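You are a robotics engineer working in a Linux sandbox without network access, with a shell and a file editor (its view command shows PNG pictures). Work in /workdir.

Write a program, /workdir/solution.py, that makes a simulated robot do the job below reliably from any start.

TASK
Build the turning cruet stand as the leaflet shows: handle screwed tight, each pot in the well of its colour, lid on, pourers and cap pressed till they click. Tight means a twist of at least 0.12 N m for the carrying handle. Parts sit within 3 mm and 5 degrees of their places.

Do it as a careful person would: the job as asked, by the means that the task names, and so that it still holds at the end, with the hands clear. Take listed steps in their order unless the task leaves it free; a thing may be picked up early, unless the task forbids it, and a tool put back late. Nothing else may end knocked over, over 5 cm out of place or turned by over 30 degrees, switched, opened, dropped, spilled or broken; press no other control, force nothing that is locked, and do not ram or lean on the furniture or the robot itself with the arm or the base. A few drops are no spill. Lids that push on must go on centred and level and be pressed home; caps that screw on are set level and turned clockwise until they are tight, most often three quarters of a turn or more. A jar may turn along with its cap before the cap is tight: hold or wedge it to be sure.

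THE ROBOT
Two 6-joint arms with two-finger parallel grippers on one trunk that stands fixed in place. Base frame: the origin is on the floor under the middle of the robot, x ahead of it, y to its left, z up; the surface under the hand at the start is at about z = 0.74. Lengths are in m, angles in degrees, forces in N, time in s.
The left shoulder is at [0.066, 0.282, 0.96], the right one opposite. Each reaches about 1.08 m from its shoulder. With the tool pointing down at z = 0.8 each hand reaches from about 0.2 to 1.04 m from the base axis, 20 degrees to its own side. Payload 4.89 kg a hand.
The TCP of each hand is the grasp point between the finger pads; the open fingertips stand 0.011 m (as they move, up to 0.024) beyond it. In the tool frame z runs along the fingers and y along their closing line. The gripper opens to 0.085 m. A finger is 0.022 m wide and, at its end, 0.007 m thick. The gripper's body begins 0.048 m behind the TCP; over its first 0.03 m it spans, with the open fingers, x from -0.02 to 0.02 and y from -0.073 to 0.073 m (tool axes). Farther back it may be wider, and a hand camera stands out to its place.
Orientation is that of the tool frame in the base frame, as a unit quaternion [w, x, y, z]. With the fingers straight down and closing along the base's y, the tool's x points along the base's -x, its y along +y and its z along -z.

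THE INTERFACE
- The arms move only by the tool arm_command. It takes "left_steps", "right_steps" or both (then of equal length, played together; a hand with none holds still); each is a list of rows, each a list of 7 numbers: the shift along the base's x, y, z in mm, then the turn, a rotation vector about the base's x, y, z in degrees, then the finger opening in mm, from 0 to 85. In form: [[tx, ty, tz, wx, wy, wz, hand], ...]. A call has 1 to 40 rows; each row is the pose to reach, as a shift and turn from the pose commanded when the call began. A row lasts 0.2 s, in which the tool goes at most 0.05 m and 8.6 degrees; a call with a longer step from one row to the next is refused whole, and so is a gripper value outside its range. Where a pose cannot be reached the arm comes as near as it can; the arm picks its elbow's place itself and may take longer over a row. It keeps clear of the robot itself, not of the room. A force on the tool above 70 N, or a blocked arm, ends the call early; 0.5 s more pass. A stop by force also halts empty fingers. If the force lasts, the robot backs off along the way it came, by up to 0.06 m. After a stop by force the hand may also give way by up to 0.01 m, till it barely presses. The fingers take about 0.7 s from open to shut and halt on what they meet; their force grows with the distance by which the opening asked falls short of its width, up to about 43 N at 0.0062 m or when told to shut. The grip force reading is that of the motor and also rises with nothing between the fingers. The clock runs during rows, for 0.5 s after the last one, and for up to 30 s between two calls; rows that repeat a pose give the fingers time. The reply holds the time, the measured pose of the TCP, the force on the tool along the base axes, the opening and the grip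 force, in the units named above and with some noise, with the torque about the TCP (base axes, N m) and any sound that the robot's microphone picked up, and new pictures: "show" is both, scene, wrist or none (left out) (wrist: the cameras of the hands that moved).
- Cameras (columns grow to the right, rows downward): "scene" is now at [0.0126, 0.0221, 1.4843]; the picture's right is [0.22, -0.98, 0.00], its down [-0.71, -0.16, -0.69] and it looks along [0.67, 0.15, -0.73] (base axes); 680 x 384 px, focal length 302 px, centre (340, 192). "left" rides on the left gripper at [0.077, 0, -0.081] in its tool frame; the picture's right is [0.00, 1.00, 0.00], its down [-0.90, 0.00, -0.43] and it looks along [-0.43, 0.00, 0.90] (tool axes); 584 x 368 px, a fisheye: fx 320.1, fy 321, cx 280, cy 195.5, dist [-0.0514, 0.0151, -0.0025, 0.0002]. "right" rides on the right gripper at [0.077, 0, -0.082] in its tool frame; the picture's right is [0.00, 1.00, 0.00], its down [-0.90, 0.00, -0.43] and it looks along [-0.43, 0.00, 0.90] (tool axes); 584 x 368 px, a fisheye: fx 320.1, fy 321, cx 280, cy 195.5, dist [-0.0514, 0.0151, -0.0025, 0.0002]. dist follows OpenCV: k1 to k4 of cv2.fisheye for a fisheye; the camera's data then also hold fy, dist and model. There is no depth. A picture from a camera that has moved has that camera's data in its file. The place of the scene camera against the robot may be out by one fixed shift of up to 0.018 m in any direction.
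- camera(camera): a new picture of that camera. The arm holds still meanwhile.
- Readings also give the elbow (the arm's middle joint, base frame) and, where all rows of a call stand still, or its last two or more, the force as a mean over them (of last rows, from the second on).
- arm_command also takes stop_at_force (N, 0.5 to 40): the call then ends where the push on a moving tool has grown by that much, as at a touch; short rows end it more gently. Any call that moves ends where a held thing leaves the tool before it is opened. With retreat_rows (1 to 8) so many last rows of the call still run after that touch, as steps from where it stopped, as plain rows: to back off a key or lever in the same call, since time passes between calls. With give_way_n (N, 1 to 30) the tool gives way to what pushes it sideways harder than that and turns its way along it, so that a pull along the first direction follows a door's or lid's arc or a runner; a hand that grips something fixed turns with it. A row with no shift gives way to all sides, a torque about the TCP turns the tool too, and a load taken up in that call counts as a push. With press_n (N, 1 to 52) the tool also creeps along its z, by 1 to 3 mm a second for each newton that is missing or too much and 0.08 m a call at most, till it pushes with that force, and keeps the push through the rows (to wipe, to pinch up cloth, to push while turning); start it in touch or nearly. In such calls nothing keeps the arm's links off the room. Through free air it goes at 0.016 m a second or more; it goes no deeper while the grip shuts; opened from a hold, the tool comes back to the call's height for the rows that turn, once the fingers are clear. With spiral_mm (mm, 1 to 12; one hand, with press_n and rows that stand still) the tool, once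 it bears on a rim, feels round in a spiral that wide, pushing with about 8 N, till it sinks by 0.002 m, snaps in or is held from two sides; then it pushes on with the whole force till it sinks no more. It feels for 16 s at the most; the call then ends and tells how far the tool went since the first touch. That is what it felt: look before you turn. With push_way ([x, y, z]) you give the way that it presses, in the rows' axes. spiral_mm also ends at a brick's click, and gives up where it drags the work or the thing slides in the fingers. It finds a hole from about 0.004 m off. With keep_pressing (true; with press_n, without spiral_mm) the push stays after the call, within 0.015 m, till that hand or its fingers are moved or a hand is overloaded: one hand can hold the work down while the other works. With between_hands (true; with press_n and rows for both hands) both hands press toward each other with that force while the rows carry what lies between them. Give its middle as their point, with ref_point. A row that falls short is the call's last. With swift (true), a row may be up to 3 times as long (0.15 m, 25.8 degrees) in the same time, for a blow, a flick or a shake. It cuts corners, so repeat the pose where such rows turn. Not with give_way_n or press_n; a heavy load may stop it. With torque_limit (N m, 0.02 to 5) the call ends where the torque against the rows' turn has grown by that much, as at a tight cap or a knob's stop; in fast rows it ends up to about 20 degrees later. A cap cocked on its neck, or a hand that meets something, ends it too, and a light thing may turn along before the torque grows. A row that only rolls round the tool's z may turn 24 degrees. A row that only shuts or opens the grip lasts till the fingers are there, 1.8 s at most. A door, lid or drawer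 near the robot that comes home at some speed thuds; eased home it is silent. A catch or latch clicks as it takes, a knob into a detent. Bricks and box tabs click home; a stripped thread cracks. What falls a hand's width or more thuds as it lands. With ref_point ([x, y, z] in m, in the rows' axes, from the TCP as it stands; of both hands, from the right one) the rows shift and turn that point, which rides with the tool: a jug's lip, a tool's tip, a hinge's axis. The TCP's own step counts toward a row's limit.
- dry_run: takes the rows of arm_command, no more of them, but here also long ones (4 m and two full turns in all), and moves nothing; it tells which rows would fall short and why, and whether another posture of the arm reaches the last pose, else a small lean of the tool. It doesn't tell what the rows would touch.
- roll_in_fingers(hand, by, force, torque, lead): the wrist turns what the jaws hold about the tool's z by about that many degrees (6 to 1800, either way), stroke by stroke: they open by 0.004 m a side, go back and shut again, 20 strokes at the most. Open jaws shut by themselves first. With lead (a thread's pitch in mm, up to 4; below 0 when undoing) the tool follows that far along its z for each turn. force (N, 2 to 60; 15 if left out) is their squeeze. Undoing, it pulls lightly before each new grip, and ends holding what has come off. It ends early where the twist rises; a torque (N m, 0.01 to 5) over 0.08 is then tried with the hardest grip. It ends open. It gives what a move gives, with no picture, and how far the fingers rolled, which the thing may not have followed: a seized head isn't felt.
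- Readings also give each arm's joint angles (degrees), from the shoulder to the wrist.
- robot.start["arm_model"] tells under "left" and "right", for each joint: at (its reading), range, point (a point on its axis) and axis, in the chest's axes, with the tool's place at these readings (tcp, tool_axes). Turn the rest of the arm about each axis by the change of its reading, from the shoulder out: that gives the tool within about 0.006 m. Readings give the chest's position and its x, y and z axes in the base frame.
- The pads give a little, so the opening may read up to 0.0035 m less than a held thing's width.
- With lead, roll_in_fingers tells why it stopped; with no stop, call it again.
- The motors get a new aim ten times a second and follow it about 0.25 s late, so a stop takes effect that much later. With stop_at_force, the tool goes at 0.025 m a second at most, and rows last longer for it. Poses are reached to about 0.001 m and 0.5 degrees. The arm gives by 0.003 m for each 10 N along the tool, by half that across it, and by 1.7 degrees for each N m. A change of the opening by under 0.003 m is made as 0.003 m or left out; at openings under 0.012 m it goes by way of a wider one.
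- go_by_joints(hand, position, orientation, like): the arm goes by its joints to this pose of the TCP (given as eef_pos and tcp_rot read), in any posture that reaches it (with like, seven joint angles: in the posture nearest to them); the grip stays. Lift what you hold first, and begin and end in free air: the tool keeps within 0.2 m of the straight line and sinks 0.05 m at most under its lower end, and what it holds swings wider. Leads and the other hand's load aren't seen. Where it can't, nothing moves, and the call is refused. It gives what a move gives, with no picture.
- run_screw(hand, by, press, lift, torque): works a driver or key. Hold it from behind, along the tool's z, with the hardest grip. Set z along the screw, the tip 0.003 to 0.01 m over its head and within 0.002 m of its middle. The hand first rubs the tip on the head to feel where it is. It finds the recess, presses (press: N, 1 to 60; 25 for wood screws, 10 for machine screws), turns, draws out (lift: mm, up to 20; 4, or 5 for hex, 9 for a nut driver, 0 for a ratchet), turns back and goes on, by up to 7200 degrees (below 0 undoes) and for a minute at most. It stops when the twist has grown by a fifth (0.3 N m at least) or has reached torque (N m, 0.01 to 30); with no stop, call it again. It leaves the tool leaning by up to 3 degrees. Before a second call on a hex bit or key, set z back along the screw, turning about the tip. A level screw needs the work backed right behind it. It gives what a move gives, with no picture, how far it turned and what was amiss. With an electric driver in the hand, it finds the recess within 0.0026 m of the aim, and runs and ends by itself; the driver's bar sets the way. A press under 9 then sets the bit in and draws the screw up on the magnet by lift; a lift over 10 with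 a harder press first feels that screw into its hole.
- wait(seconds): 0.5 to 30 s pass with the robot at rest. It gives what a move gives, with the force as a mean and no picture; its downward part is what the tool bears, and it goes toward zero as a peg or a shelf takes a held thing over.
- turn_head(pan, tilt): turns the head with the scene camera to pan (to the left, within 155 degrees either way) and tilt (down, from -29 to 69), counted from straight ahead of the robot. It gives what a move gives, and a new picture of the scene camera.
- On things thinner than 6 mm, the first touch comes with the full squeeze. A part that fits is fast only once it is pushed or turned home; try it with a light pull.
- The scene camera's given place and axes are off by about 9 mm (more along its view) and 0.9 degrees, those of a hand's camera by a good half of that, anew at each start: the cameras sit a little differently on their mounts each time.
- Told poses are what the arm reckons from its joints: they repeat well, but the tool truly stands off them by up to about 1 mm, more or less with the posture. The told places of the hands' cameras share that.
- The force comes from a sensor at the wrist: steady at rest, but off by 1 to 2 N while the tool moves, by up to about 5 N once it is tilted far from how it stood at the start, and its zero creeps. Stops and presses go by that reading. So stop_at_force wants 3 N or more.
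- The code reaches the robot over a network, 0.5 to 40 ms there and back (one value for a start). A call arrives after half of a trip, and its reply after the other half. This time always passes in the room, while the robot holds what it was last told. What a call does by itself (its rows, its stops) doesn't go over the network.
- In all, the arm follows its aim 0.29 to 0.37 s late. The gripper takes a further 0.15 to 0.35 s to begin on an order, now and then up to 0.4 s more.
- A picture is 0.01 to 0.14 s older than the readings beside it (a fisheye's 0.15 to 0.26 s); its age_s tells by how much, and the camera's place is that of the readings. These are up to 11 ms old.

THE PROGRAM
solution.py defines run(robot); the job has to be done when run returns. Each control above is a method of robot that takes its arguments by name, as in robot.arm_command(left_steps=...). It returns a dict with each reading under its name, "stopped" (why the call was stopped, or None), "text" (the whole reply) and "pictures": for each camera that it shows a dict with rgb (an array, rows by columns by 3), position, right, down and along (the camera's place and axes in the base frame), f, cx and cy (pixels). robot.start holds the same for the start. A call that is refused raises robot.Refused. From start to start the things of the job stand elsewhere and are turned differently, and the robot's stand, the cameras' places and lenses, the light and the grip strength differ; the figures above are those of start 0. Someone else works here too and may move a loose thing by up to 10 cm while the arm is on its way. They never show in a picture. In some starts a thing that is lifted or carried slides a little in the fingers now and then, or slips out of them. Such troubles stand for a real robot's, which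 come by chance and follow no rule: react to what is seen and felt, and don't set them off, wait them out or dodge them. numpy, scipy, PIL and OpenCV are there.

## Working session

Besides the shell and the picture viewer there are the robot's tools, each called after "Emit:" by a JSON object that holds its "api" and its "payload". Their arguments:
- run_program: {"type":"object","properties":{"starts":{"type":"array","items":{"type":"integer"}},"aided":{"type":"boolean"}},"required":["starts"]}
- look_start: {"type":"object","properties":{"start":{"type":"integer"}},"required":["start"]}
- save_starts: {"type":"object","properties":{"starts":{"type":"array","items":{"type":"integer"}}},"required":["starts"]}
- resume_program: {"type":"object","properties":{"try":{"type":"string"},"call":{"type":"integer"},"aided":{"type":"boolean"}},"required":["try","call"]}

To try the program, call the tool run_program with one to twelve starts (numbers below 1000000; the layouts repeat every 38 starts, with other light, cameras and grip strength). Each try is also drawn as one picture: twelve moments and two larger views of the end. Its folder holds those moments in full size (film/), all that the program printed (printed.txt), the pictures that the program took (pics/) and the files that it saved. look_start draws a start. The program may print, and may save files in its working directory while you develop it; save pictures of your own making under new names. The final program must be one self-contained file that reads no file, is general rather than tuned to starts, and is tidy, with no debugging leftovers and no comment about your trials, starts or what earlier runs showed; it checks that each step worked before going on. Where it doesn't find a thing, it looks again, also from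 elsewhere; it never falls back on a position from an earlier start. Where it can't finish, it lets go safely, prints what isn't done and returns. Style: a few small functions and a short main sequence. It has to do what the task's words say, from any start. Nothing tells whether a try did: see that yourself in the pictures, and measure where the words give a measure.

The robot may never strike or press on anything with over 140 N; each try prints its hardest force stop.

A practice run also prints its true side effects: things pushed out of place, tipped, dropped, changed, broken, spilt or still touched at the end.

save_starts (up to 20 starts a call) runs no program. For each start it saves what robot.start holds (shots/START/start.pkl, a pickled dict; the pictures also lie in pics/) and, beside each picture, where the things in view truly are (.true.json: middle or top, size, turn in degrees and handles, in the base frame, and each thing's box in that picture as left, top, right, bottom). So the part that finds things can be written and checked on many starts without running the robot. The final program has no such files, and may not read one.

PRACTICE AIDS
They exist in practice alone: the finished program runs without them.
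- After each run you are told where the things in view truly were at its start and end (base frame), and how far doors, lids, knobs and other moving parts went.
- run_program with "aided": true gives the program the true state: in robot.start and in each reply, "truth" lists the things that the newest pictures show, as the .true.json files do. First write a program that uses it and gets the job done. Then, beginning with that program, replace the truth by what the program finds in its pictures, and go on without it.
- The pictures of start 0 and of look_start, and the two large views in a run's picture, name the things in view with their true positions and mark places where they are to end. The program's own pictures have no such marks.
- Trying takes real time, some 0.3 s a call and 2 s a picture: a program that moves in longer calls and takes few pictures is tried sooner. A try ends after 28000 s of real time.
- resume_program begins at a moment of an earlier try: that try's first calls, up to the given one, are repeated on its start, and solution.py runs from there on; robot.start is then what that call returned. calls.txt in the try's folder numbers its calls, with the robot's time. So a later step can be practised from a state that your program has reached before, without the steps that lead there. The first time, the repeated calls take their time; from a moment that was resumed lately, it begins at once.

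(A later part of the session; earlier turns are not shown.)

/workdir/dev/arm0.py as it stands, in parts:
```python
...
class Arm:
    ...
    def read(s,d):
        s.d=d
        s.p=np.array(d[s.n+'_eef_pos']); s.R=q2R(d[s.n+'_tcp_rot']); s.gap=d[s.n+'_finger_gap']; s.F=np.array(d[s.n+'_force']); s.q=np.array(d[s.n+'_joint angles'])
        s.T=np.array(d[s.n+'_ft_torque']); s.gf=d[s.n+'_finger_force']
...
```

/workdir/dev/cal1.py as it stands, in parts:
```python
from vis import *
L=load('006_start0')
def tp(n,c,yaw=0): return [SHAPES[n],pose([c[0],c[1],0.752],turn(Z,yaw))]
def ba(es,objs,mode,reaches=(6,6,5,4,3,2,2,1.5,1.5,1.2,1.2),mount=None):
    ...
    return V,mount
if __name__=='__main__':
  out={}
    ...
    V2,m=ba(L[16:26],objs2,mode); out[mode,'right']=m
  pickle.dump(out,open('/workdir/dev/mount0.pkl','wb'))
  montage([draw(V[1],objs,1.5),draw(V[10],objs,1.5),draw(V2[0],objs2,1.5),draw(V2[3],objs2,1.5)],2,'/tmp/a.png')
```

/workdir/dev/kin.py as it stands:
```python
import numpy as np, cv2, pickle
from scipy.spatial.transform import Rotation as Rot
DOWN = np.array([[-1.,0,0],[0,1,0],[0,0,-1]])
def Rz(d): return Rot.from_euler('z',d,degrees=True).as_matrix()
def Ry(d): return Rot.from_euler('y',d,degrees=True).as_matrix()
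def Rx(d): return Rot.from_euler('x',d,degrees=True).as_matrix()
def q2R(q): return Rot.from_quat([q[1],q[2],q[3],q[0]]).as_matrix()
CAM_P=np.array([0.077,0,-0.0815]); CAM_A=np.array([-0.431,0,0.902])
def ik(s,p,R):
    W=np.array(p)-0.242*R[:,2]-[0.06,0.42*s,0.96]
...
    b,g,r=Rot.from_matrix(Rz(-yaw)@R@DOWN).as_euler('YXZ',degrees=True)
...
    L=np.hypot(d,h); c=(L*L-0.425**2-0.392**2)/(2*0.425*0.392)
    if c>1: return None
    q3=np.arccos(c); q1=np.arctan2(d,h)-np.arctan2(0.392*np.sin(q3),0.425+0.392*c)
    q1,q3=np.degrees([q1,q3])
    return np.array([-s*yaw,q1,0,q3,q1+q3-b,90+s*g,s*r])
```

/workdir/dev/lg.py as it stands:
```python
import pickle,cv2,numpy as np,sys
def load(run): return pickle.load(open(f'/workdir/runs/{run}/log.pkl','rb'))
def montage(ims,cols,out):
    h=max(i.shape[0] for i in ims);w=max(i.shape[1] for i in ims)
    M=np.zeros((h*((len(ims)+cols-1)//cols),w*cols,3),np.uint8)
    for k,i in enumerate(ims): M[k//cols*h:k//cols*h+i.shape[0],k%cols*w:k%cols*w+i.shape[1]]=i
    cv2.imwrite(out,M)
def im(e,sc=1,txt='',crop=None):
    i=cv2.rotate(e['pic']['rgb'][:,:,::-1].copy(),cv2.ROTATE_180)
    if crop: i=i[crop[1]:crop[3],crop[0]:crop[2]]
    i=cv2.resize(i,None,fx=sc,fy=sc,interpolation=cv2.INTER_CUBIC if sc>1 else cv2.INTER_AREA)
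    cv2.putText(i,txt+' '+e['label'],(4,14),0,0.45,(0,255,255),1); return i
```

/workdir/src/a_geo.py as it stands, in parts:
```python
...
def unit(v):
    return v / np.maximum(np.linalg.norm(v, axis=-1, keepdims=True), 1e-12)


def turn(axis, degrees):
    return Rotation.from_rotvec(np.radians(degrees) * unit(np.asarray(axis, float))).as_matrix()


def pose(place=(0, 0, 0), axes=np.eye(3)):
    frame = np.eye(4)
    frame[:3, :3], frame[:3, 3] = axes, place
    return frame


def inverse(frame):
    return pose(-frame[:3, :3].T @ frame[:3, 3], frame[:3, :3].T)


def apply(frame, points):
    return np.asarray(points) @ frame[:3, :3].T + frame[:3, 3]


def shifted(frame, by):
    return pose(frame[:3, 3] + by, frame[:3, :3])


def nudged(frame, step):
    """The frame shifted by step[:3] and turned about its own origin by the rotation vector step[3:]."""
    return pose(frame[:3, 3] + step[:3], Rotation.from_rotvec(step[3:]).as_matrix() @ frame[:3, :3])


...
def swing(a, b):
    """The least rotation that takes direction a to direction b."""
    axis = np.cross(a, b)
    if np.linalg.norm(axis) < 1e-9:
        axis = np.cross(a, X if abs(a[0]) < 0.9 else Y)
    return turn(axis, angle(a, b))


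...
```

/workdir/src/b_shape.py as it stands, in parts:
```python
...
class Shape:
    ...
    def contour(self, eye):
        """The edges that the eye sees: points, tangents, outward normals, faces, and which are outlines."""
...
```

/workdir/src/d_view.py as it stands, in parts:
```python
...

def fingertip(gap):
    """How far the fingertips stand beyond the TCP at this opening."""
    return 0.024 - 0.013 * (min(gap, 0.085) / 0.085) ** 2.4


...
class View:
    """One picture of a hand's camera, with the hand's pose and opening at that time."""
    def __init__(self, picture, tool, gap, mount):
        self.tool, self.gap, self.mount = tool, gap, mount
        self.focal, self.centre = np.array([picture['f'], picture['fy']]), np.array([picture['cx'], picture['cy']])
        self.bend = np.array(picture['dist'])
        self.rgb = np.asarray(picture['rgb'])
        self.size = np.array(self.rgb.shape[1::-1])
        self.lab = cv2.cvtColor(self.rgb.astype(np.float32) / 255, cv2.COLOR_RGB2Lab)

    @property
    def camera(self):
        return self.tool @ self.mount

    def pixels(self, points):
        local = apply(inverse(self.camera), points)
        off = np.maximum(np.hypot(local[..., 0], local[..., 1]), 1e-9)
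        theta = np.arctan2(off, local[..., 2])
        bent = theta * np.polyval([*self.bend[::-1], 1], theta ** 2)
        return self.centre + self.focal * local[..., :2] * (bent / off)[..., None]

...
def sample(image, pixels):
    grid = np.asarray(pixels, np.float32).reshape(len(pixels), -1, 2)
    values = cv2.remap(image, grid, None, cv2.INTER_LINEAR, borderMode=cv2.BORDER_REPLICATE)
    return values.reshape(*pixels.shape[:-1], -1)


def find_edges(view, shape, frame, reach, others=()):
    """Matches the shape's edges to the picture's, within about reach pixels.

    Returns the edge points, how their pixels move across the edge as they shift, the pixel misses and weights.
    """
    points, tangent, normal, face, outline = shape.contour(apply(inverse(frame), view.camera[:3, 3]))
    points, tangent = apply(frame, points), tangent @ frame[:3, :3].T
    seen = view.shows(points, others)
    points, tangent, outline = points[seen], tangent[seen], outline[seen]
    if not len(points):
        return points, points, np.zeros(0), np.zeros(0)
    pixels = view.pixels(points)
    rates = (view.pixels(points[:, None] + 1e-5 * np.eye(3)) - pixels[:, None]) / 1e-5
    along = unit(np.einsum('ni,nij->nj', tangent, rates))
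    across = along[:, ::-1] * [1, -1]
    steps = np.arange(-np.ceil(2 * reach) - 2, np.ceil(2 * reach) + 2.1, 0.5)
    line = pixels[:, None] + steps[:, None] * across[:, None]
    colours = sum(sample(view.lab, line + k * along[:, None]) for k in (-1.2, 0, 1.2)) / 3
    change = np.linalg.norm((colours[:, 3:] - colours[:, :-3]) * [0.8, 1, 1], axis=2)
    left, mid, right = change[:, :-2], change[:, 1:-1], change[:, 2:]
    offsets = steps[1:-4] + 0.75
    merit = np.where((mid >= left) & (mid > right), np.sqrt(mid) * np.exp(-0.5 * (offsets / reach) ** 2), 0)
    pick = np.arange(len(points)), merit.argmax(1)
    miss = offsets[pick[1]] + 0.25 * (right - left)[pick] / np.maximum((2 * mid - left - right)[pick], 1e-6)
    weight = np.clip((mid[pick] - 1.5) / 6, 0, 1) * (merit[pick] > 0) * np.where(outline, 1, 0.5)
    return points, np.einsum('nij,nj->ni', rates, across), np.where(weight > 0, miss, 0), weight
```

View /tmp/a.png

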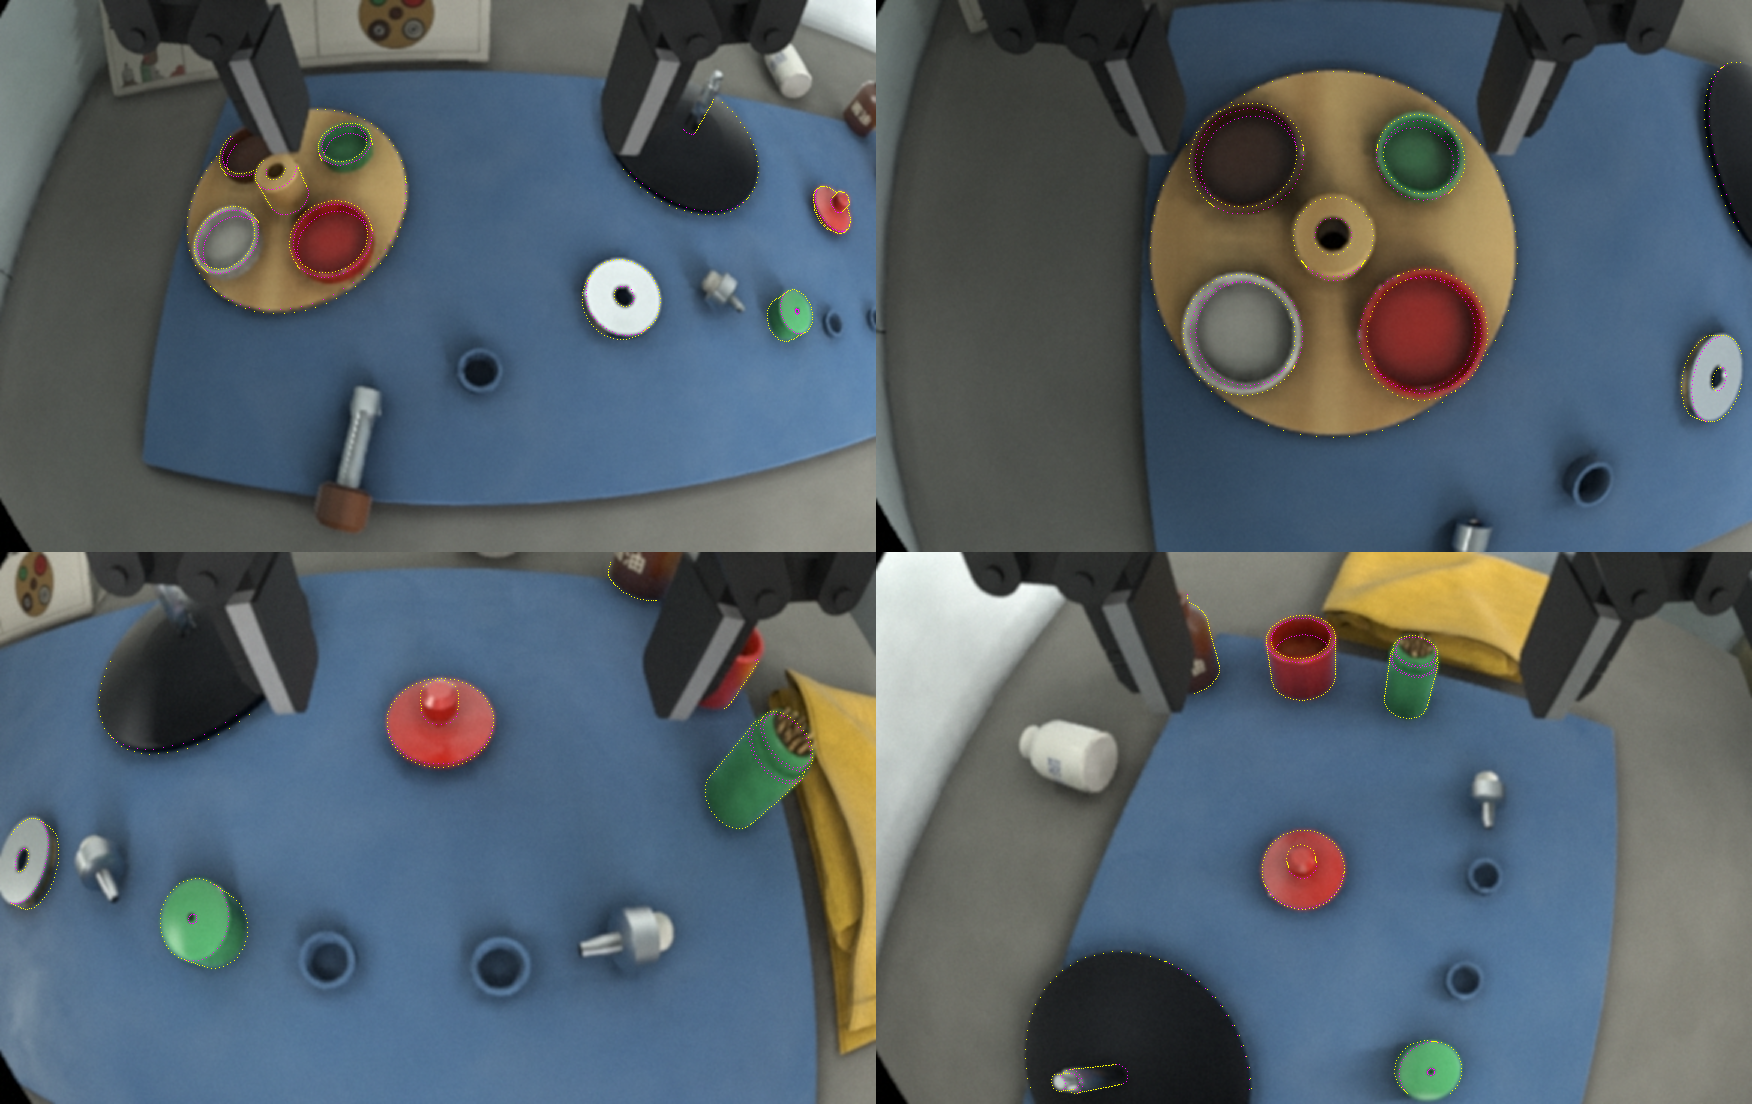

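```bash
cd /workdir/dev; cat > geom1.py <<'E'
from vis import *
L=load('006_start0'); M=pickle.load(open('mount0.pkl','rb'))
def V(k): e=L[k]; return View(e['pic'],pose(e['p'],e['R']),e['gap'],M['tcp',e['hand']])
def fit(views,s,f,pr,reaches=(6,5,4,3,2,1.5,1.2,1.2)):
    for reach in reaches:
        H=np.diag(np.array(pr,float)); g=np.zeros(6)
        for v in views:
            P,J,m,w=find_edges(v,s,f,reach); w=w/(1+(m/(0.4*reach))**2)
            A=np.c_[J,np.cross(P-f[:3,3],J)]; H=H+A.T@(A*w[:,None]); g+=A.T@(w*m)
        f=nudged(f,np.linalg.solve(H,g))
    return f
def rect(v,s,f,rx,z0,z1,ppm=7,txt=''):
    a=f[:3,2]; eye=v.camera[:3,3]; u=unit(np.cross(f[:3,3]-eye,a))
    xs=np.arange(-rx,rx,1/ppm); zs=np.arange(z1,z0,-1/ppm)
    P=f[:3,3]+xs[None,:,None]*MM*u+zs[:,None,None]*MM*a
    px=v.pixels(P).astype(np.float32)
    i=cv2.remap(v.rgb[:,:,::-1].copy(),px,None,cv2.INTER_CUBIC); i=(255*(i/255.)**0.7).astype(np.uint8)
    for z in range(int(np.ceil(z0/5))*5,z1,5):
        y=int((z1-z)*ppm); cv2.line(i,(0,y),(12 if z%10==0 else 6,y),(0,0,255),1)
        if z%10==0: cv2.putText(i,str(z),(14,y+4),0,0.35,(0,0,255),1)
    for x in range(-int(rx//5)*5,rx,5):
        X_=int((x+rx)*ppm); cv2.line(i,(X_,0),(X_,12 if x%10==0 else 6),(0,0,255),1)
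    C=apply(f,s.contour(apply(inverse(f),eye))[0]); n=np.cross(a,u)
    Q=eye+(C-eye)*((f[:3,3]-eye)@n/((C-eye)@n))[:,None]-f[:3,3]
    for x,z in zip(Q@u/MM,Q@a/MM): cv2.circle(i,(int(round((x+rx)*ppm)),int(round((z1-z)*ppm))),1,(0,255,255),-1)
    cv2.putText(i,txt,(30,24),0,0.45,(255,0,255),1)
    return i
UP=[1e3,1e3,1e3,1e10,1e10,10]; FREE=[1e3,1e3,1e3,1,1,1]
def up(c,z=.752,yaw=0): return pose([c[0],c[1],z],turn(Z,yaw))
def lying(n,c,az,tilt=90):
    R=turn(Z,az)@turn(Y,tilt); return pose(np.array(c)-R@SHAPES[n].middle,R)
if __name__=='__main__':
    ims=[]
    f=fit([V(k) for k in (13,0,2,4,6,8)],SHAPES['pourer'],lying('pourer',[.584,.173,.7645],-125),FREE); print(apply(f,SHAPES['pourer'].middle),f[:3,2]); ims.append(rect(V(13),SHAPES['pourer'],f,18,-6,42,9,'pourer'))
    f=fit([V(k) for k in (16,18,20,22,24)],SHAPES['pourer'],lying('pourer',[.564,-.056,.7645],96),FREE); print(apply(f,SHAPES['pourer'].middle),f[:3,2]); ims.append(rect(V(16),SHAPES['pourer'],f,18,-6,42,9,'pourer'))
    f=fit([V(k) for k in (12,1,3,5,7,9)],SHAPES['handle'],lying('handle',[.484,.417,.765],170,84),FREE); print(apply(f,SHAPES['handle'].middle),f[:3,2]); ims.append(rect(V(12),SHAPES['handle'],f,20,-4,90,7,'handle'))
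    f=fit([V(k) for k in (15,0,2,4,6)],SHAPES['foot'],up((.729,.167)),UP); print(f[:3,3]); ims.append(rect(V(15),SHAPES['foot'],f,15,0,90,7,'foot'))
    f=fit([V(k) for k in (44,45)],SHAPES['soy'],up((.66,-.05),.97-.091),UP); print(f[:3,3]); ims.append(rect(V(44),SHAPES['soy'],f,27,-4,84,7,'soy'))
    for n,ks,dz in (('cap',(28,29),.033),('lid',(32,33),.041),('holder',(36,37),.068),('pot',(40,41),.051)):
        f=fit([V(k) for k in ks],SHAPES[n],up((.66,-.05),.97-dz),UP,(8,8,6,5,4,3,2,1.5)); print(n,f[:3,3]); ims.append(rect(V(ks[0]),SHAPES[n],f,26,-4,60,7,n))
    f=fit([V(k) for k in (37,41,45,29,33)],SHAPES['soy'],up((.795,-.115)),UP); print(f[:3,3]); ims.append(rect(V(37),SHAPES['soy'],f,27,-4,84,7,'soy'))
    montage(ims,5,'/tmp/a.png')
E
python3 geom1.py
```

```text
[0.58377767 0.1739163  0.76320353] [-0.68151774 -0.73086683  0.0369762 ]
[ 0.56223313 -0.05579232  0.76419742] [-0.1412958   0.98828739  0.05765012]
[0.4843154  0.41771781 0.76445205] [-0.98262919  0.17180865  0.07015457]
[0.72911934 0.16739558 0.7532461 ]
[ 0.66397527 -0.05599642  0.87793869]
cap [ 0.66268558 -0.05175353  0.93579557]
lid [ 0.66480572 -0.05037132  0.9300707 ]
holder [ 0.66160822 -0.05138762  0.90189462]
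pot [ 0.66423895 -0.05453344  0.91883132]
[ 0.80087942 -0.11997926  0.74847951]
```

View /tmp/a.png

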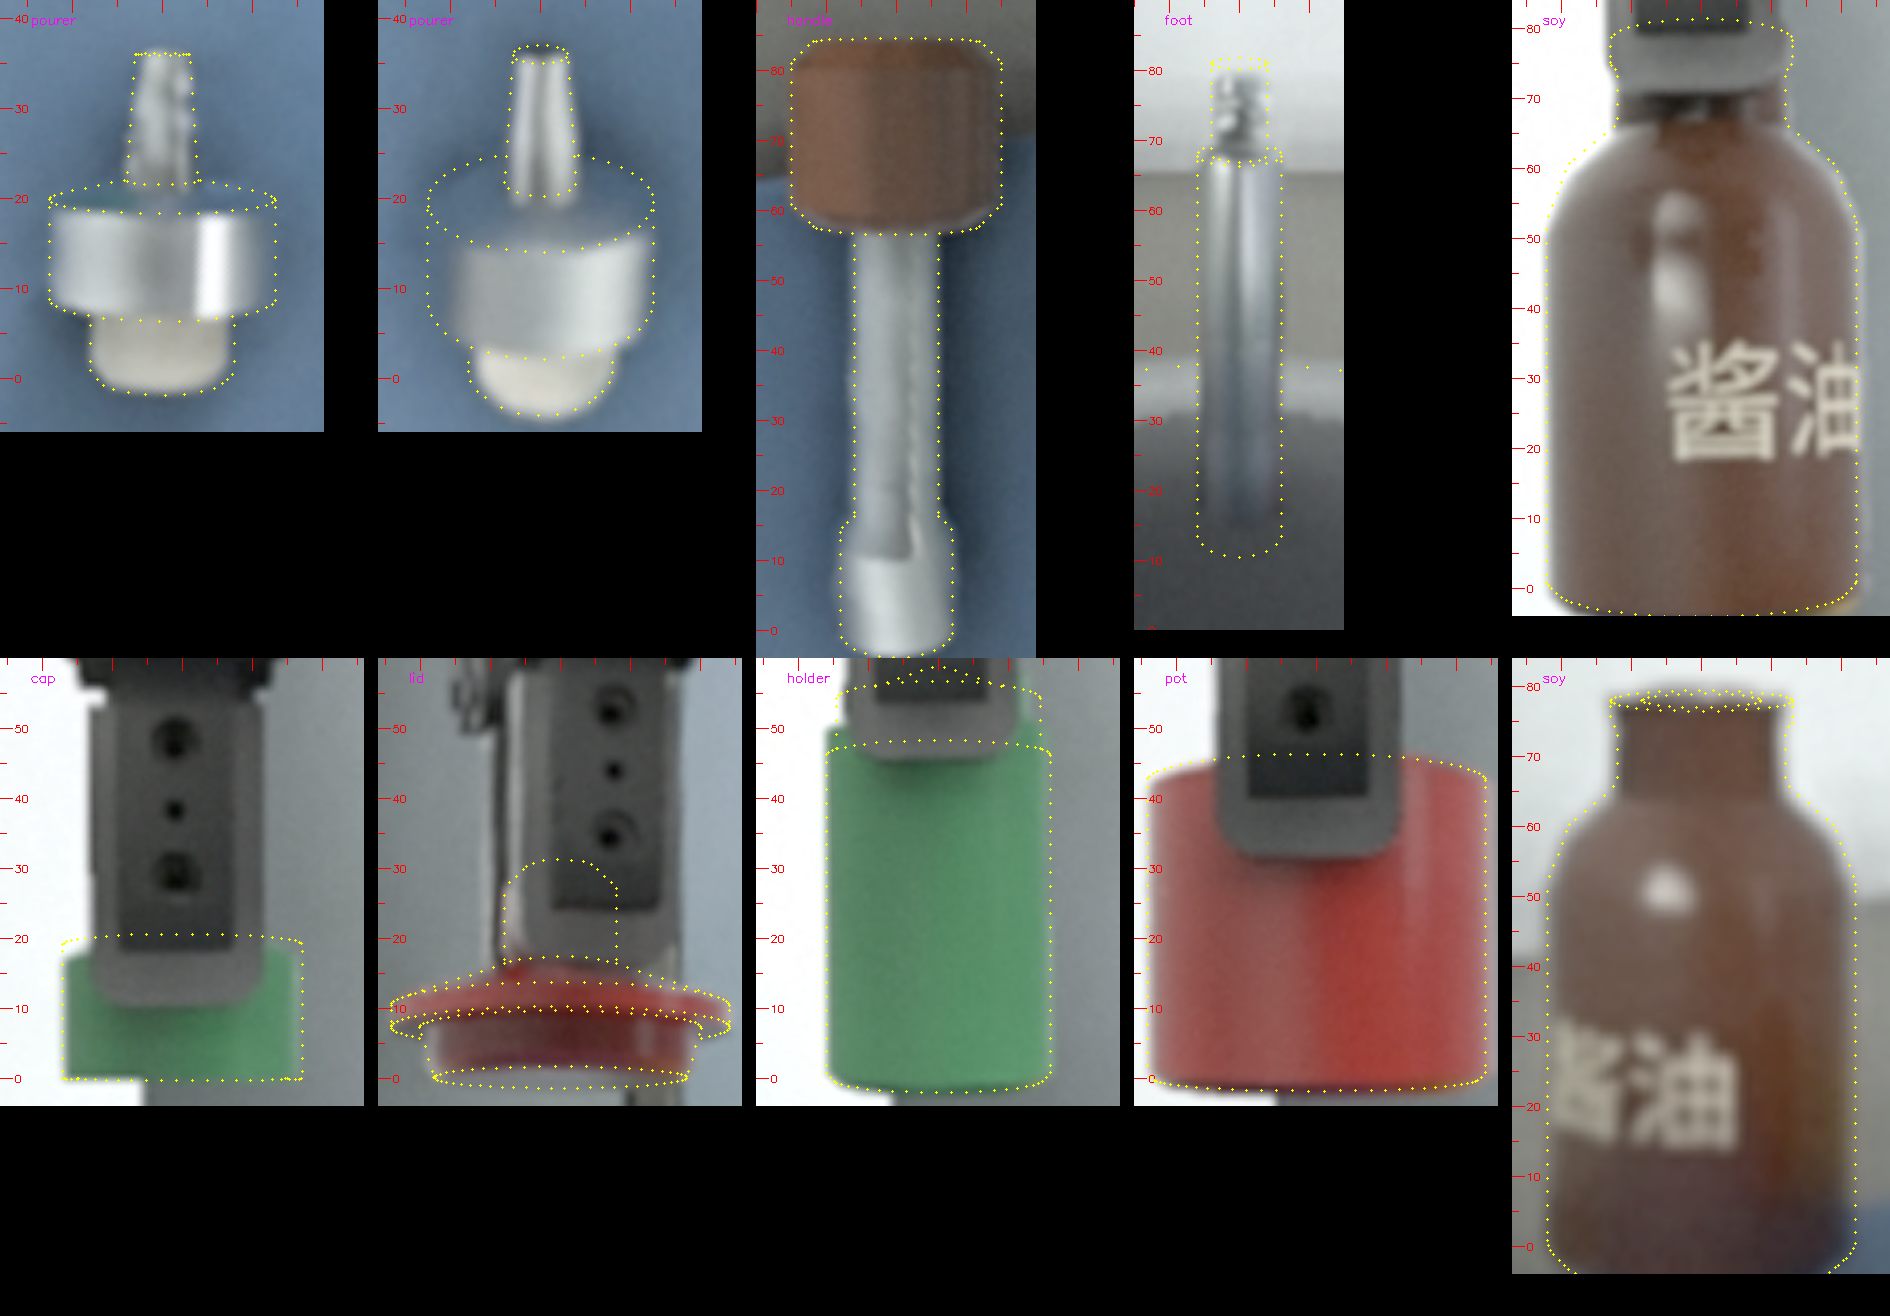

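```bash
cd /workdir; python3 - <<'E'
import re
s=open('src/d_view.py').read()
s=s.replace("    return 0.024 - 0.013 * (min(gap, 0.085) / 0.085) ** 2.4","    return np.sqrt(0.0572 ** 2 - (gap / 2 - 0.0055) ** 2) - 0.033")
s=s.replace("        self.lab = cv2.cvtColor(self.rgb.astype(np.float32) / 255, cv2.COLOR_RGB2Lab)\n","        self.light = (self.rgb.astype(np.float32) / 255) ** GAMMA\n")
s=s.replace("""    colours = sum(sample(view.lab, line + k * along[:, None]) for k in (-1.2, 0, 1.2)) / 3
    change = np.linalg.norm((colours[:, 3:] - colours[:, :-3]) * [0.8, 1, 1], axis=2)
    left, mid, right = change[:, :-2], change[:, 1:-1], change[:, 2:]
""","""    light = sum(sample(view.light, line + k * along[:, None]) for k in (-1.2, 0, 1.2)) / 3
    level = cv2.blur(light, (11, 1)) ** 0.6 + 0.02
    rise = light[:, 3:] - light[:, :-3]
    left, mid, right = (contrast(rise[:, k:rise.shape[1] - 2 + k] / level[:, 2:-3]) for k in range(3))
""")
s=s.replace("def find_edges(","""def contrast(change):
    grey = change.mean(-1, keepdims=True)
    return 60 * np.sqrt(0.5 * grey[..., 0] ** 2 + np.sum((change - grey) ** 2, -1))


def find_edges(""")
s=s.replace("def fingertip(","GAMMA = 2.2\n\n\ndef fingertip(")
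s+='''
def fit(views, shape, frame, slack, axes=np.eye(3), others=(), reaches=(5, 4, 3, 2, 1.5, 1.2, 1.2)):
    """Moves the frame until the shape's edges lie on the pictures' edges.

    slack tells how far it may be expected to move along and about the axes, in mm and degrees.
    """
    both = np.kron(np.eye(2), axes)
    prior = both @ np.diag(5 / (np.array(slack) * np.repeat([MM, np.radians(1)], 3)) ** 2) @ both.T
    moved = np.zeros(6)
    for reach in reaches:
        normal, pull = prior.copy(), -prior @ moved
        for view in views:
            points, rates, miss, weight = find_edges(view, shape, frame, reach, others)
            weight = weight / (1 + (miss / (0.4 * reach)) ** 2)
            rows = np.c_[rates, np.cross(points - frame[:3, 3], rates)]
            normal += rows.T @ (rows * weight[:, None])
            pull += rows.T @ (weight * miss)
        step = np.linalg.solve(normal, pull)
        frame, moved = nudged(frame, step), moved + step
    return frame

'''
open('src/d_view.py','w').write(s)
E
cd dev; for g in 1.0 1.6 2.2; do sed -i "s/^GAMMA = .*/GAMMA = $g/" ../src/d_view.py; echo $g; python3 - <<'E'
from cal1 import *
M=pickle.load(open('mount0.pkl','rb'))
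objs=[tp('ring',(.585,.251)),tp('foot',(.729,.167)),tp('turntable',(.662,.481),-180),tp('cap',(.566,.111)),tp('lid',(.664,.015))]
V,m=ba(L[0:15],objs,'tcp',(3,2,1.5,1.2,1.2,1.2),M['tcp','left'])
for k in (36,40,44):
    e=L[k]; v=View(e['pic'],pose(e['p'],e['R']),e['gap'],m); n,dz={36:('holder',.068),40:('pot',.051),44:('soy',.091)}[k]
    print(n,np.round(fit([v],SHAPES[n],pose([.661,-.051,.97-dz]),[20,20,20,.1,.1,9])[:3,3]*1000,1),end=' ')
print()
E
done
```

```text
1.0
tcp [0.52 0.46 0.46 0.52 0.51 0.45 0.47 0.47 0.59 0.48 0.54 0.56 0.41 0.45
 0.59] [10.26 -0.78 -6.57] [-0.16  0.08 -0.42]
[[585.1, 251.9, 751.4], [729.0, 167.2, 752.9], [661.2, 481.4, 751.2], [566.4, 111.1, 750.6], [664.1, 15.2, 750.7]]
holder [666.  -55.9 900.4] pot [664.6 -55.2 918.1] soy [664.5 -56.5 876.1] 
1.6
tcp [0.5  0.46 0.45 0.51 0.53 0.49 0.45 0.46 0.56 0.49 0.55 0.54 0.4  0.48
 0.58] [10.29 -0.76 -6.56] [-0.16  0.08 -0.42]
[[585.2, 252.0, 751.1], [728.9, 167.3, 752.8], [661.2, 481.3, 751.2], [566.4, 111.0, 750.5], [664.3, 15.1, 751.0]]
holder [664.5 -54.1 900.6] pot [663.8 -54.2 918.1] soy [663.3 -55.3 876.3] 
2.2
tcp [0.53 0.5  0.47 0.51 0.58 0.51 0.45 0.46 0.55 0.51 0.56 0.51 0.4  0.51
 0.59] [10.32 -0.81 -6.58] [-0.17  0.08 -0.42]
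[[585.2, 252.0, 751.0], [728.8, 167.5, 752.6], [661.1, 481.2, 751.3], [566.3, 111.0, 750.2], [664.4, 14.8, 751.4]]
holder [663.  -52.4 900.9] pot [663.1 -53.4 918. ] soy [662.6 -54.5 876.4] 
```

```bash
cd /workdir
cat > dev/hand1.py <<'E'
import pickle
LOG=[]
M0=pose([0.077,0,-0.0815],Rotation.from_euler('ZYX',[90,0,-25.5],degrees=True).as_matrix())
MOUNT={'left':nudged(M0,np.r_[np.array([10.3,-.8,-6.6])*MM,np.radians([-.17,.08,-.42])]),'right':nudged(M0,np.r_[np.array([0,7.2,4.3])*MM,np.radians([-.07,-.28,-.19])])}
def ik(s,T):
    R=T[:3,:3]
    W=T[:3,3]-0.242*R[:,2]-[0.06,0.42*s,0.96]
    rho=np.hypot(W[0],W[1]); yaw=np.degrees(np.arctan2(W[1],W[0])+s*np.arcsin(0.134/rho))
    b,g,r=Rotation.from_matrix(turn(Z,-yaw)@R@DOWN).as_euler('YXZ',degrees=True)
    d=np.sqrt(rho**2-0.134**2)-0.1*np.cos(np.radians(b)); h=W[2]+0.1*np.sin(np.radians(b))
    L=np.hypot(d,h); c=(L*L-0.425**2-0.392**2)/(2*0.425*0.392)
    assert c<=1,T
    return np.array([yaw,b,g,r])
def fkR(q): return turn(Z,q[0])@Rotation.from_euler('YXZ',q[1:],degrees=True).as_matrix()@DOWN
def mm(x): return np.round(np.array(x)*1000,1).tolist()
def down(p,yaw=0): return pose(p,turn(Z,yaw)@DOWN)
class Hand:
    def __init__(s,robot,name):
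        s.r=robot; s.n=name; s.s=1 if name=='left' else -1; s.read(robot.start); s.g=85 if s.gap>0.08 else s.gap*1000 if s.gf<5 else 0; s.aim=s.T.copy(); s.mount=MOUNT[name]
    def read(s,d):
        s.d=d; q=d[s.n+'_tcp_rot']
        s.T=pose(d[s.n+'_eef_pos'],Rotation.from_quat([*q[1:],q[0]]).as_matrix()); s.gap=d[s.n+'_finger_gap']; s.F=np.array(d[s.n+'_force'])
        s.Q=np.array(d[s.n+'_ft_torque']); s.gf=d[s.n+'_finger_force']
    def extra(s):
        return [l for l in s.d['text'].split('\n') if not l.startswith(('left_','right_','time_s','chest','head','left joints','right joints'))]
    def send(s,path,**kw):
        rows=[[*((T[:3,3]-s.aim[:3,3])*1000),*Rotation.from_matrix(T[:3,:3]@s.aim[:3,:3].T).as_rotvec(degrees=True),s.g] for T in path]
        d=s.r.arm_command(**{s.n+'_steps':[[float(x) for x in r] for r in rows]},**kw); s.read(d)
        s.aim=s.T.copy() if d['stopped'] or kw.get('press_n') else path[-1]
        if s.extra(): print('    >',s.extra())
        return d
    def go(s,T,g=None,v=0.04,hold=2,**kw):
        if g is not None: s.g=g
        q1=ik(s.s,T); q0=ik(s.s,s.aim); p0=s.aim[:3,3]; p=T[:3,3]
        n=1
        while True:
            P=[pose(p0+(p-p0)*t,fkR(q0+(q1-q0)*t)) for t in np.linspace(0,1,n+1)]
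            if np.linalg.norm(p-p0)/n<=v and max(Rotation.from_matrix(a[:3,:3]@b[:3,:3].T).magnitude() for a,b in zip(P,P[1:]))<np.radians(7.5): break
            n+=1
        P=P[1:]
        while len(P)>20: s.send(P[:18],**kw); P=P[18:]
        return s.send(P+[P[-1]]*hold,**kw)
    def exact(s,T,**kw):
        s.go(T,**kw); e0=s.T[:3,3]-T[:3,3]; a0=np.degrees(Rotation.from_matrix(s.T[:3,:3]@T[:3,:3].T).magnitude())
        s.send([pose(s.aim[:3,3]-e0,T[:3,:3]@s.T[:3,:3].T@s.aim[:3,:3])]*3)
        print('  exact',mm(e0),round(a0,2),'->',mm(s.T[:3,3]-T[:3,3]),round(np.degrees(Rotation.from_matrix(s.T[:3,:3]@T[:3,:3].T).magnitude()),2))
    def by(s,d,**kw): return s.go(shifted(s.aim,d),**kw)
    def touch(s,dz,F=5,v=0.003):
        p0=s.T[:3,3].copy(); s.by([0,0,-dz],v=v,hold=0,stop_at_force=F); s.show('touch',p0)
    def show(s,t,p0=None): print(' ',t,mm(s.T[:3,3]),'' if p0 is None else mm(s.T[:3,3]-p0),'F',s.F.tolist(),'Q',s.Q.tolist(),'gap',mm(s.gap),s.gf,'t',s.d['time_s'])
    def grip(s,g):
        s.g=g; d=s.send([s.aim]*2); s.show(f'grip {g}'); return d
    def look(s,target,dist,R,label=''):
        c=(pose(axes=R)@s.mount); s.go(pose(np.array(target)-c[:3,3]-dist*c[:3,2],R)); return s.pic(label)
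    def pic(s,label=''):
        d=s.r.camera(camera=s.n); p=d['pictures'][s.n]
        LOG.append(dict(pic=p,hand=s.n,p=s.T[:3,3],R=s.T[:3,:3],gap=s.gap,label=label,truth=d.get('truth')))
        return View(p,s.T,s.gap,s.mount)
    def held(s,n,guess,label='held'):
        v=s.pic(label+' '+n); f=fit([v],SHAPES[n],s.T@guess,[3,.3,2,.5,3,5],s.T[:3,:3]); h=inverse(s.T)@f
        print('  in hand',n,mm(h[:3,3]),np.round(h[:3,2],3),'expected',mm(guess[:3,3])); return h,v
def dump(): pickle.dump(LOG,open('log.pkl','wb'))
def tr(h,*names):
    d=h.r.camera(camera='scene')
    for t in d['truth']:
        if any(n in t['name'] for n in names): print('  TRUE',t['name'],t['centre'],t['yaw'],t['tilt'],t['foot_top_z'])
E
cat > dev/m3.py <<'E'
def run(robot):
  try:
    L=Hand(robot,'left'); Q=Hand(robot,'right')
    Q.go(down([0.5,-0.5,1.05]))
    post=np.array([.7291,.1674,0])
    # ring
    c=np.array([.5853,.2518,0]); f=pose(c+[0,0,.752])
    L.go(down(c+[0,0,.85]),g=66); L.exact(down(c+[0,0,.7748])); L.grip(44); h=inverse(L.T)@f
    L.by([0,0,.1]); L.exact(down(post+[0,0,.866])); h,v=L.held('ring',h)
    for off in ([.004,0],[0,.003],[.002,0],[0,.001],[0,0]):
        print('ring offset',off)
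        L.exact(down(post+[*off,.860])); L.touch(0.045,4)
        L.go(down(post+[*off,.860]),v=.02)
    L.exact(down(post+[0,0,.860])); L.touch(0.08,4,.005); L.pic('ring on'); L.grip(66); L.by([0,0,.1]); tr(L,'ring','foot')
    # turntable
    c=np.array([.6615,.4813,0]); f=pose(c+[0,0,.752],turn(Z,180))
    L.go(down(c+[0,0,.9]),g=44); L.exact(down(c+[0,0,.797])); L.grip(0); h=inverse(L.T)@f
    L.by([0,0,.1]); L.show('lifted'); L.exact(down(post+[0,0,.89])); h,v=L.held('turntable',h)
    for off in ([.003,0],[0,.002],[0.001,0]):
        print('tt offset',off)
        L.exact(down(post+[*off,.883])); L.touch(0.04,5)
        L.go(down(post+[*off,.883]),v=.02)
    L.exact(down(post+[0,0,.883])); L.touch(0.08,5,.005); L.pic('tt on'); L.grip(44); L.by([0,0,.1]); tr(L,'ring','foot','turnt')
    L.look(post+[0,0,.8],0.2,DOWN,'stand')
    # handle
    a=unit(np.array([-.983,.172,.09])); c=np.array([.4843,.4177,.7648]); f=pose(c-.042*a,swing(Z,a))
    y=unit(np.cross(a,Z)); ah=unit(a*[1,1,0]); z=unit(-ah-Z); R=np.c_[np.cross(y,z),y,z]
    if R[2,0]<0: R=R@turn(Z,180)
    T=pose(c+.029*a-z*0.014,R); print('tool',R.round(2),mm(T[:3,3]))
    L.go(shifted(T,[0,0,.15]),g=46); L.go(shifted(T,-.04*z)); L.pic('pre handle'); L.exact(T,v=.02); L.grip(0); h=inverse(L.T)@f
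    L.by([0,0,.12]); h,v=L.held('handle',h)
    best=None
    for yaw in range(0,360,15):
        G=pose([.54,.46,.752],turn(Z,yaw))@inverse(h); q=ik(1,G); cost=abs(q[1])+.3*abs(q[3])+(q[2]>0)*20
        if best is None or cost<best[0]: best=cost,G,q
    G=best[1]; print('q',best[2])
    L.go(shifted(G,[0,0,.06])); L.exact(shifted(G,[0,0,.005]),v=.02); L.held('handle',h); L.touch(.012,3,.002); L.grip(46); L.by(-.06*G[:3,2],v=.02); L.pic('stood'); tr(L,'handle')
    L.by([0,0,.08]); L.go(down([.54,.46,.9])); v=L.pic('handle up')
  finally: dump()
E
cat src/[a-d]_*.py dev/hand1.py dev/m3.py > solution.py
```

```text
(no output)
```

Emit:
{"api": "run_program", "payload": {"starts": [0], "aided": true}}

```text
start 0: the program crashed; ended at 103 s after 71 calls; force stops 0; side effects: none; picture: runs/007_start0/film.png
truly, at the start (base frame, m): iron foot middle [0.729, 0.167, 0.793], turned 88.0 degrees; bearing ring middle [0.585, 0.251, 0.757], turned 156.0 degrees; bamboo turntable middle [0.662, 0.481, 0.772], turned -180.0 degrees; soy sauce cruet middle [0.795, -0.115, 0.791], turned 27.0 degrees; vinegar cruet middle [0.863, -0.018, 0.762], turned 88.0 degrees; chilli pot middle [0.709, -0.131, 0.773], turned 21.0 degrees; chilli pot lid middle [0.664, 0.015, 0.767], turned 171.0 degrees; toothpick holder middle [0.63, -0.128, 0.781], turned -3.0 degrees; carrying handle middle [0.484, 0.417, 0.765], turned -10.0 degrees; steel pourer middle [0.584, 0.173, 0.764], turned -35.0 degrees; steel pourer middle [0.564, -0.056, 0.764], turned 6.0 degrees; toothpick cap middle [0.566, 0.111, 0.761], turned -17.0 degrees; yellow t-shirt middle [0.616, -0.262, 0.752], its own corners (two of the hem, then the upper outer ends) [[0.491, -0.191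, 0.742], [0.504, -0.188, 0.752], [0.592, -0.272, 0.756], [0.597, -0.288, 0.745]], the middle of its top edge [0.518, -0.333, 0.749], 25% lying open; blue board middle [0.628, 0.205, 0.753], turned -90.0 degrees; cruet stand leaflet middle [0.918, 0.54, 0.873], turned -90.0 degrees
truly, at the end (base frame, m): iron foot middle [0.729, 0.167, 0.793], turned 88.0 degrees; bamboo turntable middle [0.729, 0.167, 0.802], turned -173.0 degrees; soy sauce cruet middle [0.795, -0.115, 0.791], turned 27.0 degrees; vinegar cruet middle [0.863, -0.018, 0.762], turned 88.0 degrees; chilli pot middle [0.709, -0.131, 0.773], turned 21.0 degrees; chilli pot lid middle [0.664, 0.015, 0.767], turned 171.0 degrees; toothpick holder middle [0.63, -0.128, 0.781], turned -3.0 degrees; carrying handle middle [0.485, 0.422, 0.765], turned 63.0 degrees; steel pourer middle [0.585, 0.172, 0.764], turned -44.0 degrees; steel pourer middle [0.573, -0.055, 0.765], turned 9.0 degrees; toothpick cap middle [0.566, 0.111, 0.761], turned -17.0 degrees; blue board middle [0.628, 0.205, 0.753], turned -90.0 degrees; yellow t-shirt middle [0.616, -0.262, 0.752], its own corners (two of the hem, then the upper outer ends) [[0.491, -0.191, 0.742], [0.504, -0.188, 0.752], [0.592, -0.272, 0.756], [0.597, -0.288, 0.745]], the middle of its top edge [0.518, -0.333, 0.749], 25% lying open; cruet stand leaflet middle [0.918, 0.54, 0.873], turned -90.0 degrees
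; the commanded pose now lies on the row's line, as far along as the tool got"]
  touch [729.4, 168.4, 867.7] [0.6, -0.4, -14.9] F [1.3, -1.5, -0.6] Q [-0.08, -0.11, 0.01] gap 31.7 42.7 t 75.5
tt offset [0.001, 0]
  exact [-1.1, 0.4, -0.5] 0.41 -> [-0.2, 0.4, 0.1] 0.36
  touch [729.7, 167.1, 844.0] [-0.2, -0.7, -39.1] F [-3.3, -1.6, 0.4] Q [0.04, 0.09, 0.02] gap 31.7 43.7 t 82.6
  exact [-0.4, 0.1, -0.4] 0.23 -> [-0.4, 0.0, 0.1] 0.36
    > ["stopped in row 13 (left hand): the force on the tool changed by as much as was asked; the commanded pose now lies on the row's line, as far along as the tool got"]
  touch [729.0, 167.5, 829.4] [0.3, 0.1, -53.7] F [-0.2, -0.3, -0.3] Q [0.04, 0.01, 0.02] gap 31.7 43.1 t 89.6
  grip 44 [729.1, 167.5, 829.4]  F [-0.1, -0.4, 0.5] Q [0.07, -0.01, 0.02] gap 43.9 0.1 t 91.1
  TRUE iron foot [0.729, 0.167, 0.793] 88.0 0 [0.752, 0.833]
  TRUE bearing ring [0.728, 0.166, 0.777] 160.0 0 [0.772, 0.782]
  TRUE bamboo turntable [0.729, 0.167, 0.802] -173.0 0 [0.782, 0.821]
tool [[ 0.7  -0.17  0.7 ]
 [-0.12 -0.99 -0.12]
 [ 0.71  0.   -0.71]] [446.1, 424.4, 777.3]
    > ["left hand out of reach, approached as far as the arm can: row 6 (row 6: the arm would meet the robot's body; short by 0.008 m and 3.0 degrees)"]
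    > ["left hand out of reach, approached as far as the arm can: row 1 (row 1: the arm would meet the robot's body; short by 0.031 m and 0.0 degrees)"]
Traceback (most recent call last):
  File "solution.py", line 411, in run
    L.go(shifted(T,[0,0,.15]),g=46); L.go(shifted(T,-.04*z)); L.pic('pre handle'); L.exact(T,v=.02); L.grip(0); h=inverse(L.T)@f
                                                                                   ~~~~~~~^^^^^^^^^
  File "solution.py", line 360, in exact
    s.send([pose(s.aim[:3,3]-e0,T[:3,:3]@s.T[:3,:3].T@s.aim[:3,:3])]*3)
    ~~~~~~^^^^^^^^^^^^^^^^^^^^^^^^^^^^^^^^^^^^^^^^^^^^^^^^^^^^^^^^^^^^^
  File "solution.py", line 343, in send
    d=s.r.arm_command(**{s.n+'_steps':[[float(x) for x in r] for r in rows]},**kw); s.read(d)
Refused: row 1 steps farther than a row can; nothing moved
```

```bash
cd /workdir; cut -c1-210 runs/007_start0/printed.txt | head -42 | sed 's/the force on the tool changed by as much as was asked.*/TOUCH/'; python3 - <<'E'
import sys; sys.path.insert(0,'dev')
from lg import *
L=load('007_start0')
montage([im(L[k],0.9,str(k)) for k in range(len(L))],3,'/tmp/a.png')
E
```

```text
  exact [0.6, 0.2, 0.2] 0.16 -> [-0.7, -0.2, 0.2] 0.16
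  grip 44 [584.6, 251.8, 775.3]  F [-0.3, 0.4, 1.2] Q [0.04, -0.02, 0.01] gap 51.6 41.8 t 9.9
  exact [-0.3, -0.5, 0.1] 0.26 -> [0.4, 1.0, -0.3] 0.41
  in hand ring [-0.5, 0.2, 23.8] [-0.004 -0.005 -1.   ] expected [-0.7, 0.1, 23.3]
ring offset [0.004, 0]
  exact [-0.1, -0.4, 0.2] 0.26 -> [-0.2, 0.9, -0.2] 0.41
    > ["stopped in row 4 (left hand): TOUCH
  touch [732.5, 167.6, 855.1] [-0.4, -0.7, -4.7] F [-0.3, -0.2, -0.2] Q [0.02, -0.04, 0.01] gap 51.6 41.9 t 18.7
ring offset [0, 0.003]
  exact [1.1, -0.4, 0.1] 0.36 -> [-0.2, 0.4, -0.3] 0.26
    > ["stopped in row 4 (left hand): TOUCH
  touch [728.3, 170.8, 855.1] [-0.6, 0.0, -4.6] F [-1.0, -1.8, 0.4] Q [0.05, -0.04, -0.01] gap 51.6 41.6 t 23.7
ring offset [0.002, 0]
  exact [0.6, -0.2, -0.7] 0.32 -> [0.6, 0.2, 0.1] 0.32
    > ["stopped in row 8 (left hand): TOUCH
  touch [730.9, 167.1, 844.0] [-0.8, -0.5, -16.1] F [-1.5, -0.3, 0.5] Q [-0.01, -0.06, 0.02] gap 51.6 42.0 t 29.4
ring offset [0, 0.001]
  exact [0.8, 0.4, 1.3] 0.41 -> [-0.7, 0.6, -0.5] 0.41
    > ["stopped in row 8 (left hand): TOUCH
  touch [728.7, 167.7, 842.4] [0.3, -1.3, -17.1] F [-0.2, -0.7, -0.7] Q [0.01, 0.0, 0.0] gap 51.6 41.8 t 35.3
ring offset [0, 0]
  exact [-0.2, 0.6, 0.1] 0.41 -> [-0.3, 0.7, 0.0] 0.41
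  touch [728.6, 167.6, 815.2] [-0.2, -0.5, -44.8] F [0.1, -0.6, -0.3] Q [0.09, 0.02, 0.01] gap 51.6 41.5 t 42.8
  exact [-0.6, 1.0, 0.5] 0.41 -> [0.7, -0.1, 0.0] 0.26
    > ["stopped in row 5 (left hand): TOUCH
  touch [729.5, 167.4, 843.0] [-0.3, 0.1, -17.0] F [-0.7, -0.5, -0.2] Q [0.05, -0.03, 0.01] gap 51.6 41.9 t 48.5
  grip 66 [729.4, 167.4, 843.1]  F [-0.3, -0.5, 0.1] Q [0.08, -0.05, 0.0] gap 66.7 0.0 t 50.0
  TRUE iron foot [0.729, 0.167, 0.793] 88.0 0 [0.752, 0.833]
  TRUE bearing ring [0.728, 0.166, 0.777] 160.0 0 [0.772, 0.782]
  exact [0.1, -0.4, 0.5] 0.23 -> [-0.2, 0.3, -0.4] 0.23
  grip 0 [661.3, 481.6, 796.6]  F [-0.2, 0.2, 0.8] Q [0.03, -0.09, 0.05] gap 31.9 42.5 t 59.3
  lifted [661.3, 481.7, 896.9]  F [-0.1, -0.3, -1.7] Q [0.05, -0.02, 0.01] gap 31.9 43.2 t 60.9
  exact [0.0, -0.5, 0.7] 0.16 -> [-0.4, 0.7, -0.5] 0.46
  in hand turntable [0.4, -0.3, 45.4] [-0.006 -0.    -1.   ] expected [-0.4, -0.3, 44.6]
tt offset [0.003, 0]
  exact [0.0, 0.2, -0.1] 0.46 -> [0.0, 0.2, 0.5] 0.16
    > ["stopped in row 8 (left hand): TOUCH
  touch [731.8, 167.0, 866.1] [-0.3, -0.6, -17.4] F [0.0, -0.1, -1.5] Q [0.02, 0.0, 0.0] gap 31.7 43.1 t 69.7
tt offset [0, 0.002]
  exact [0.7, 0.7, 0.4] 0.16 -> [-0.3, -0.6, -0.4] 0.16
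    > ["stopped in row 8 (left hand): TOUCH
  touch [729.4, 168.4, 867.7] [0.6, -0.4, -14.9] F [1.3, -1.5, -0.6] Q [-0.08, -0.11, 0.01] gap 31.7 42.7 t 75.5
```

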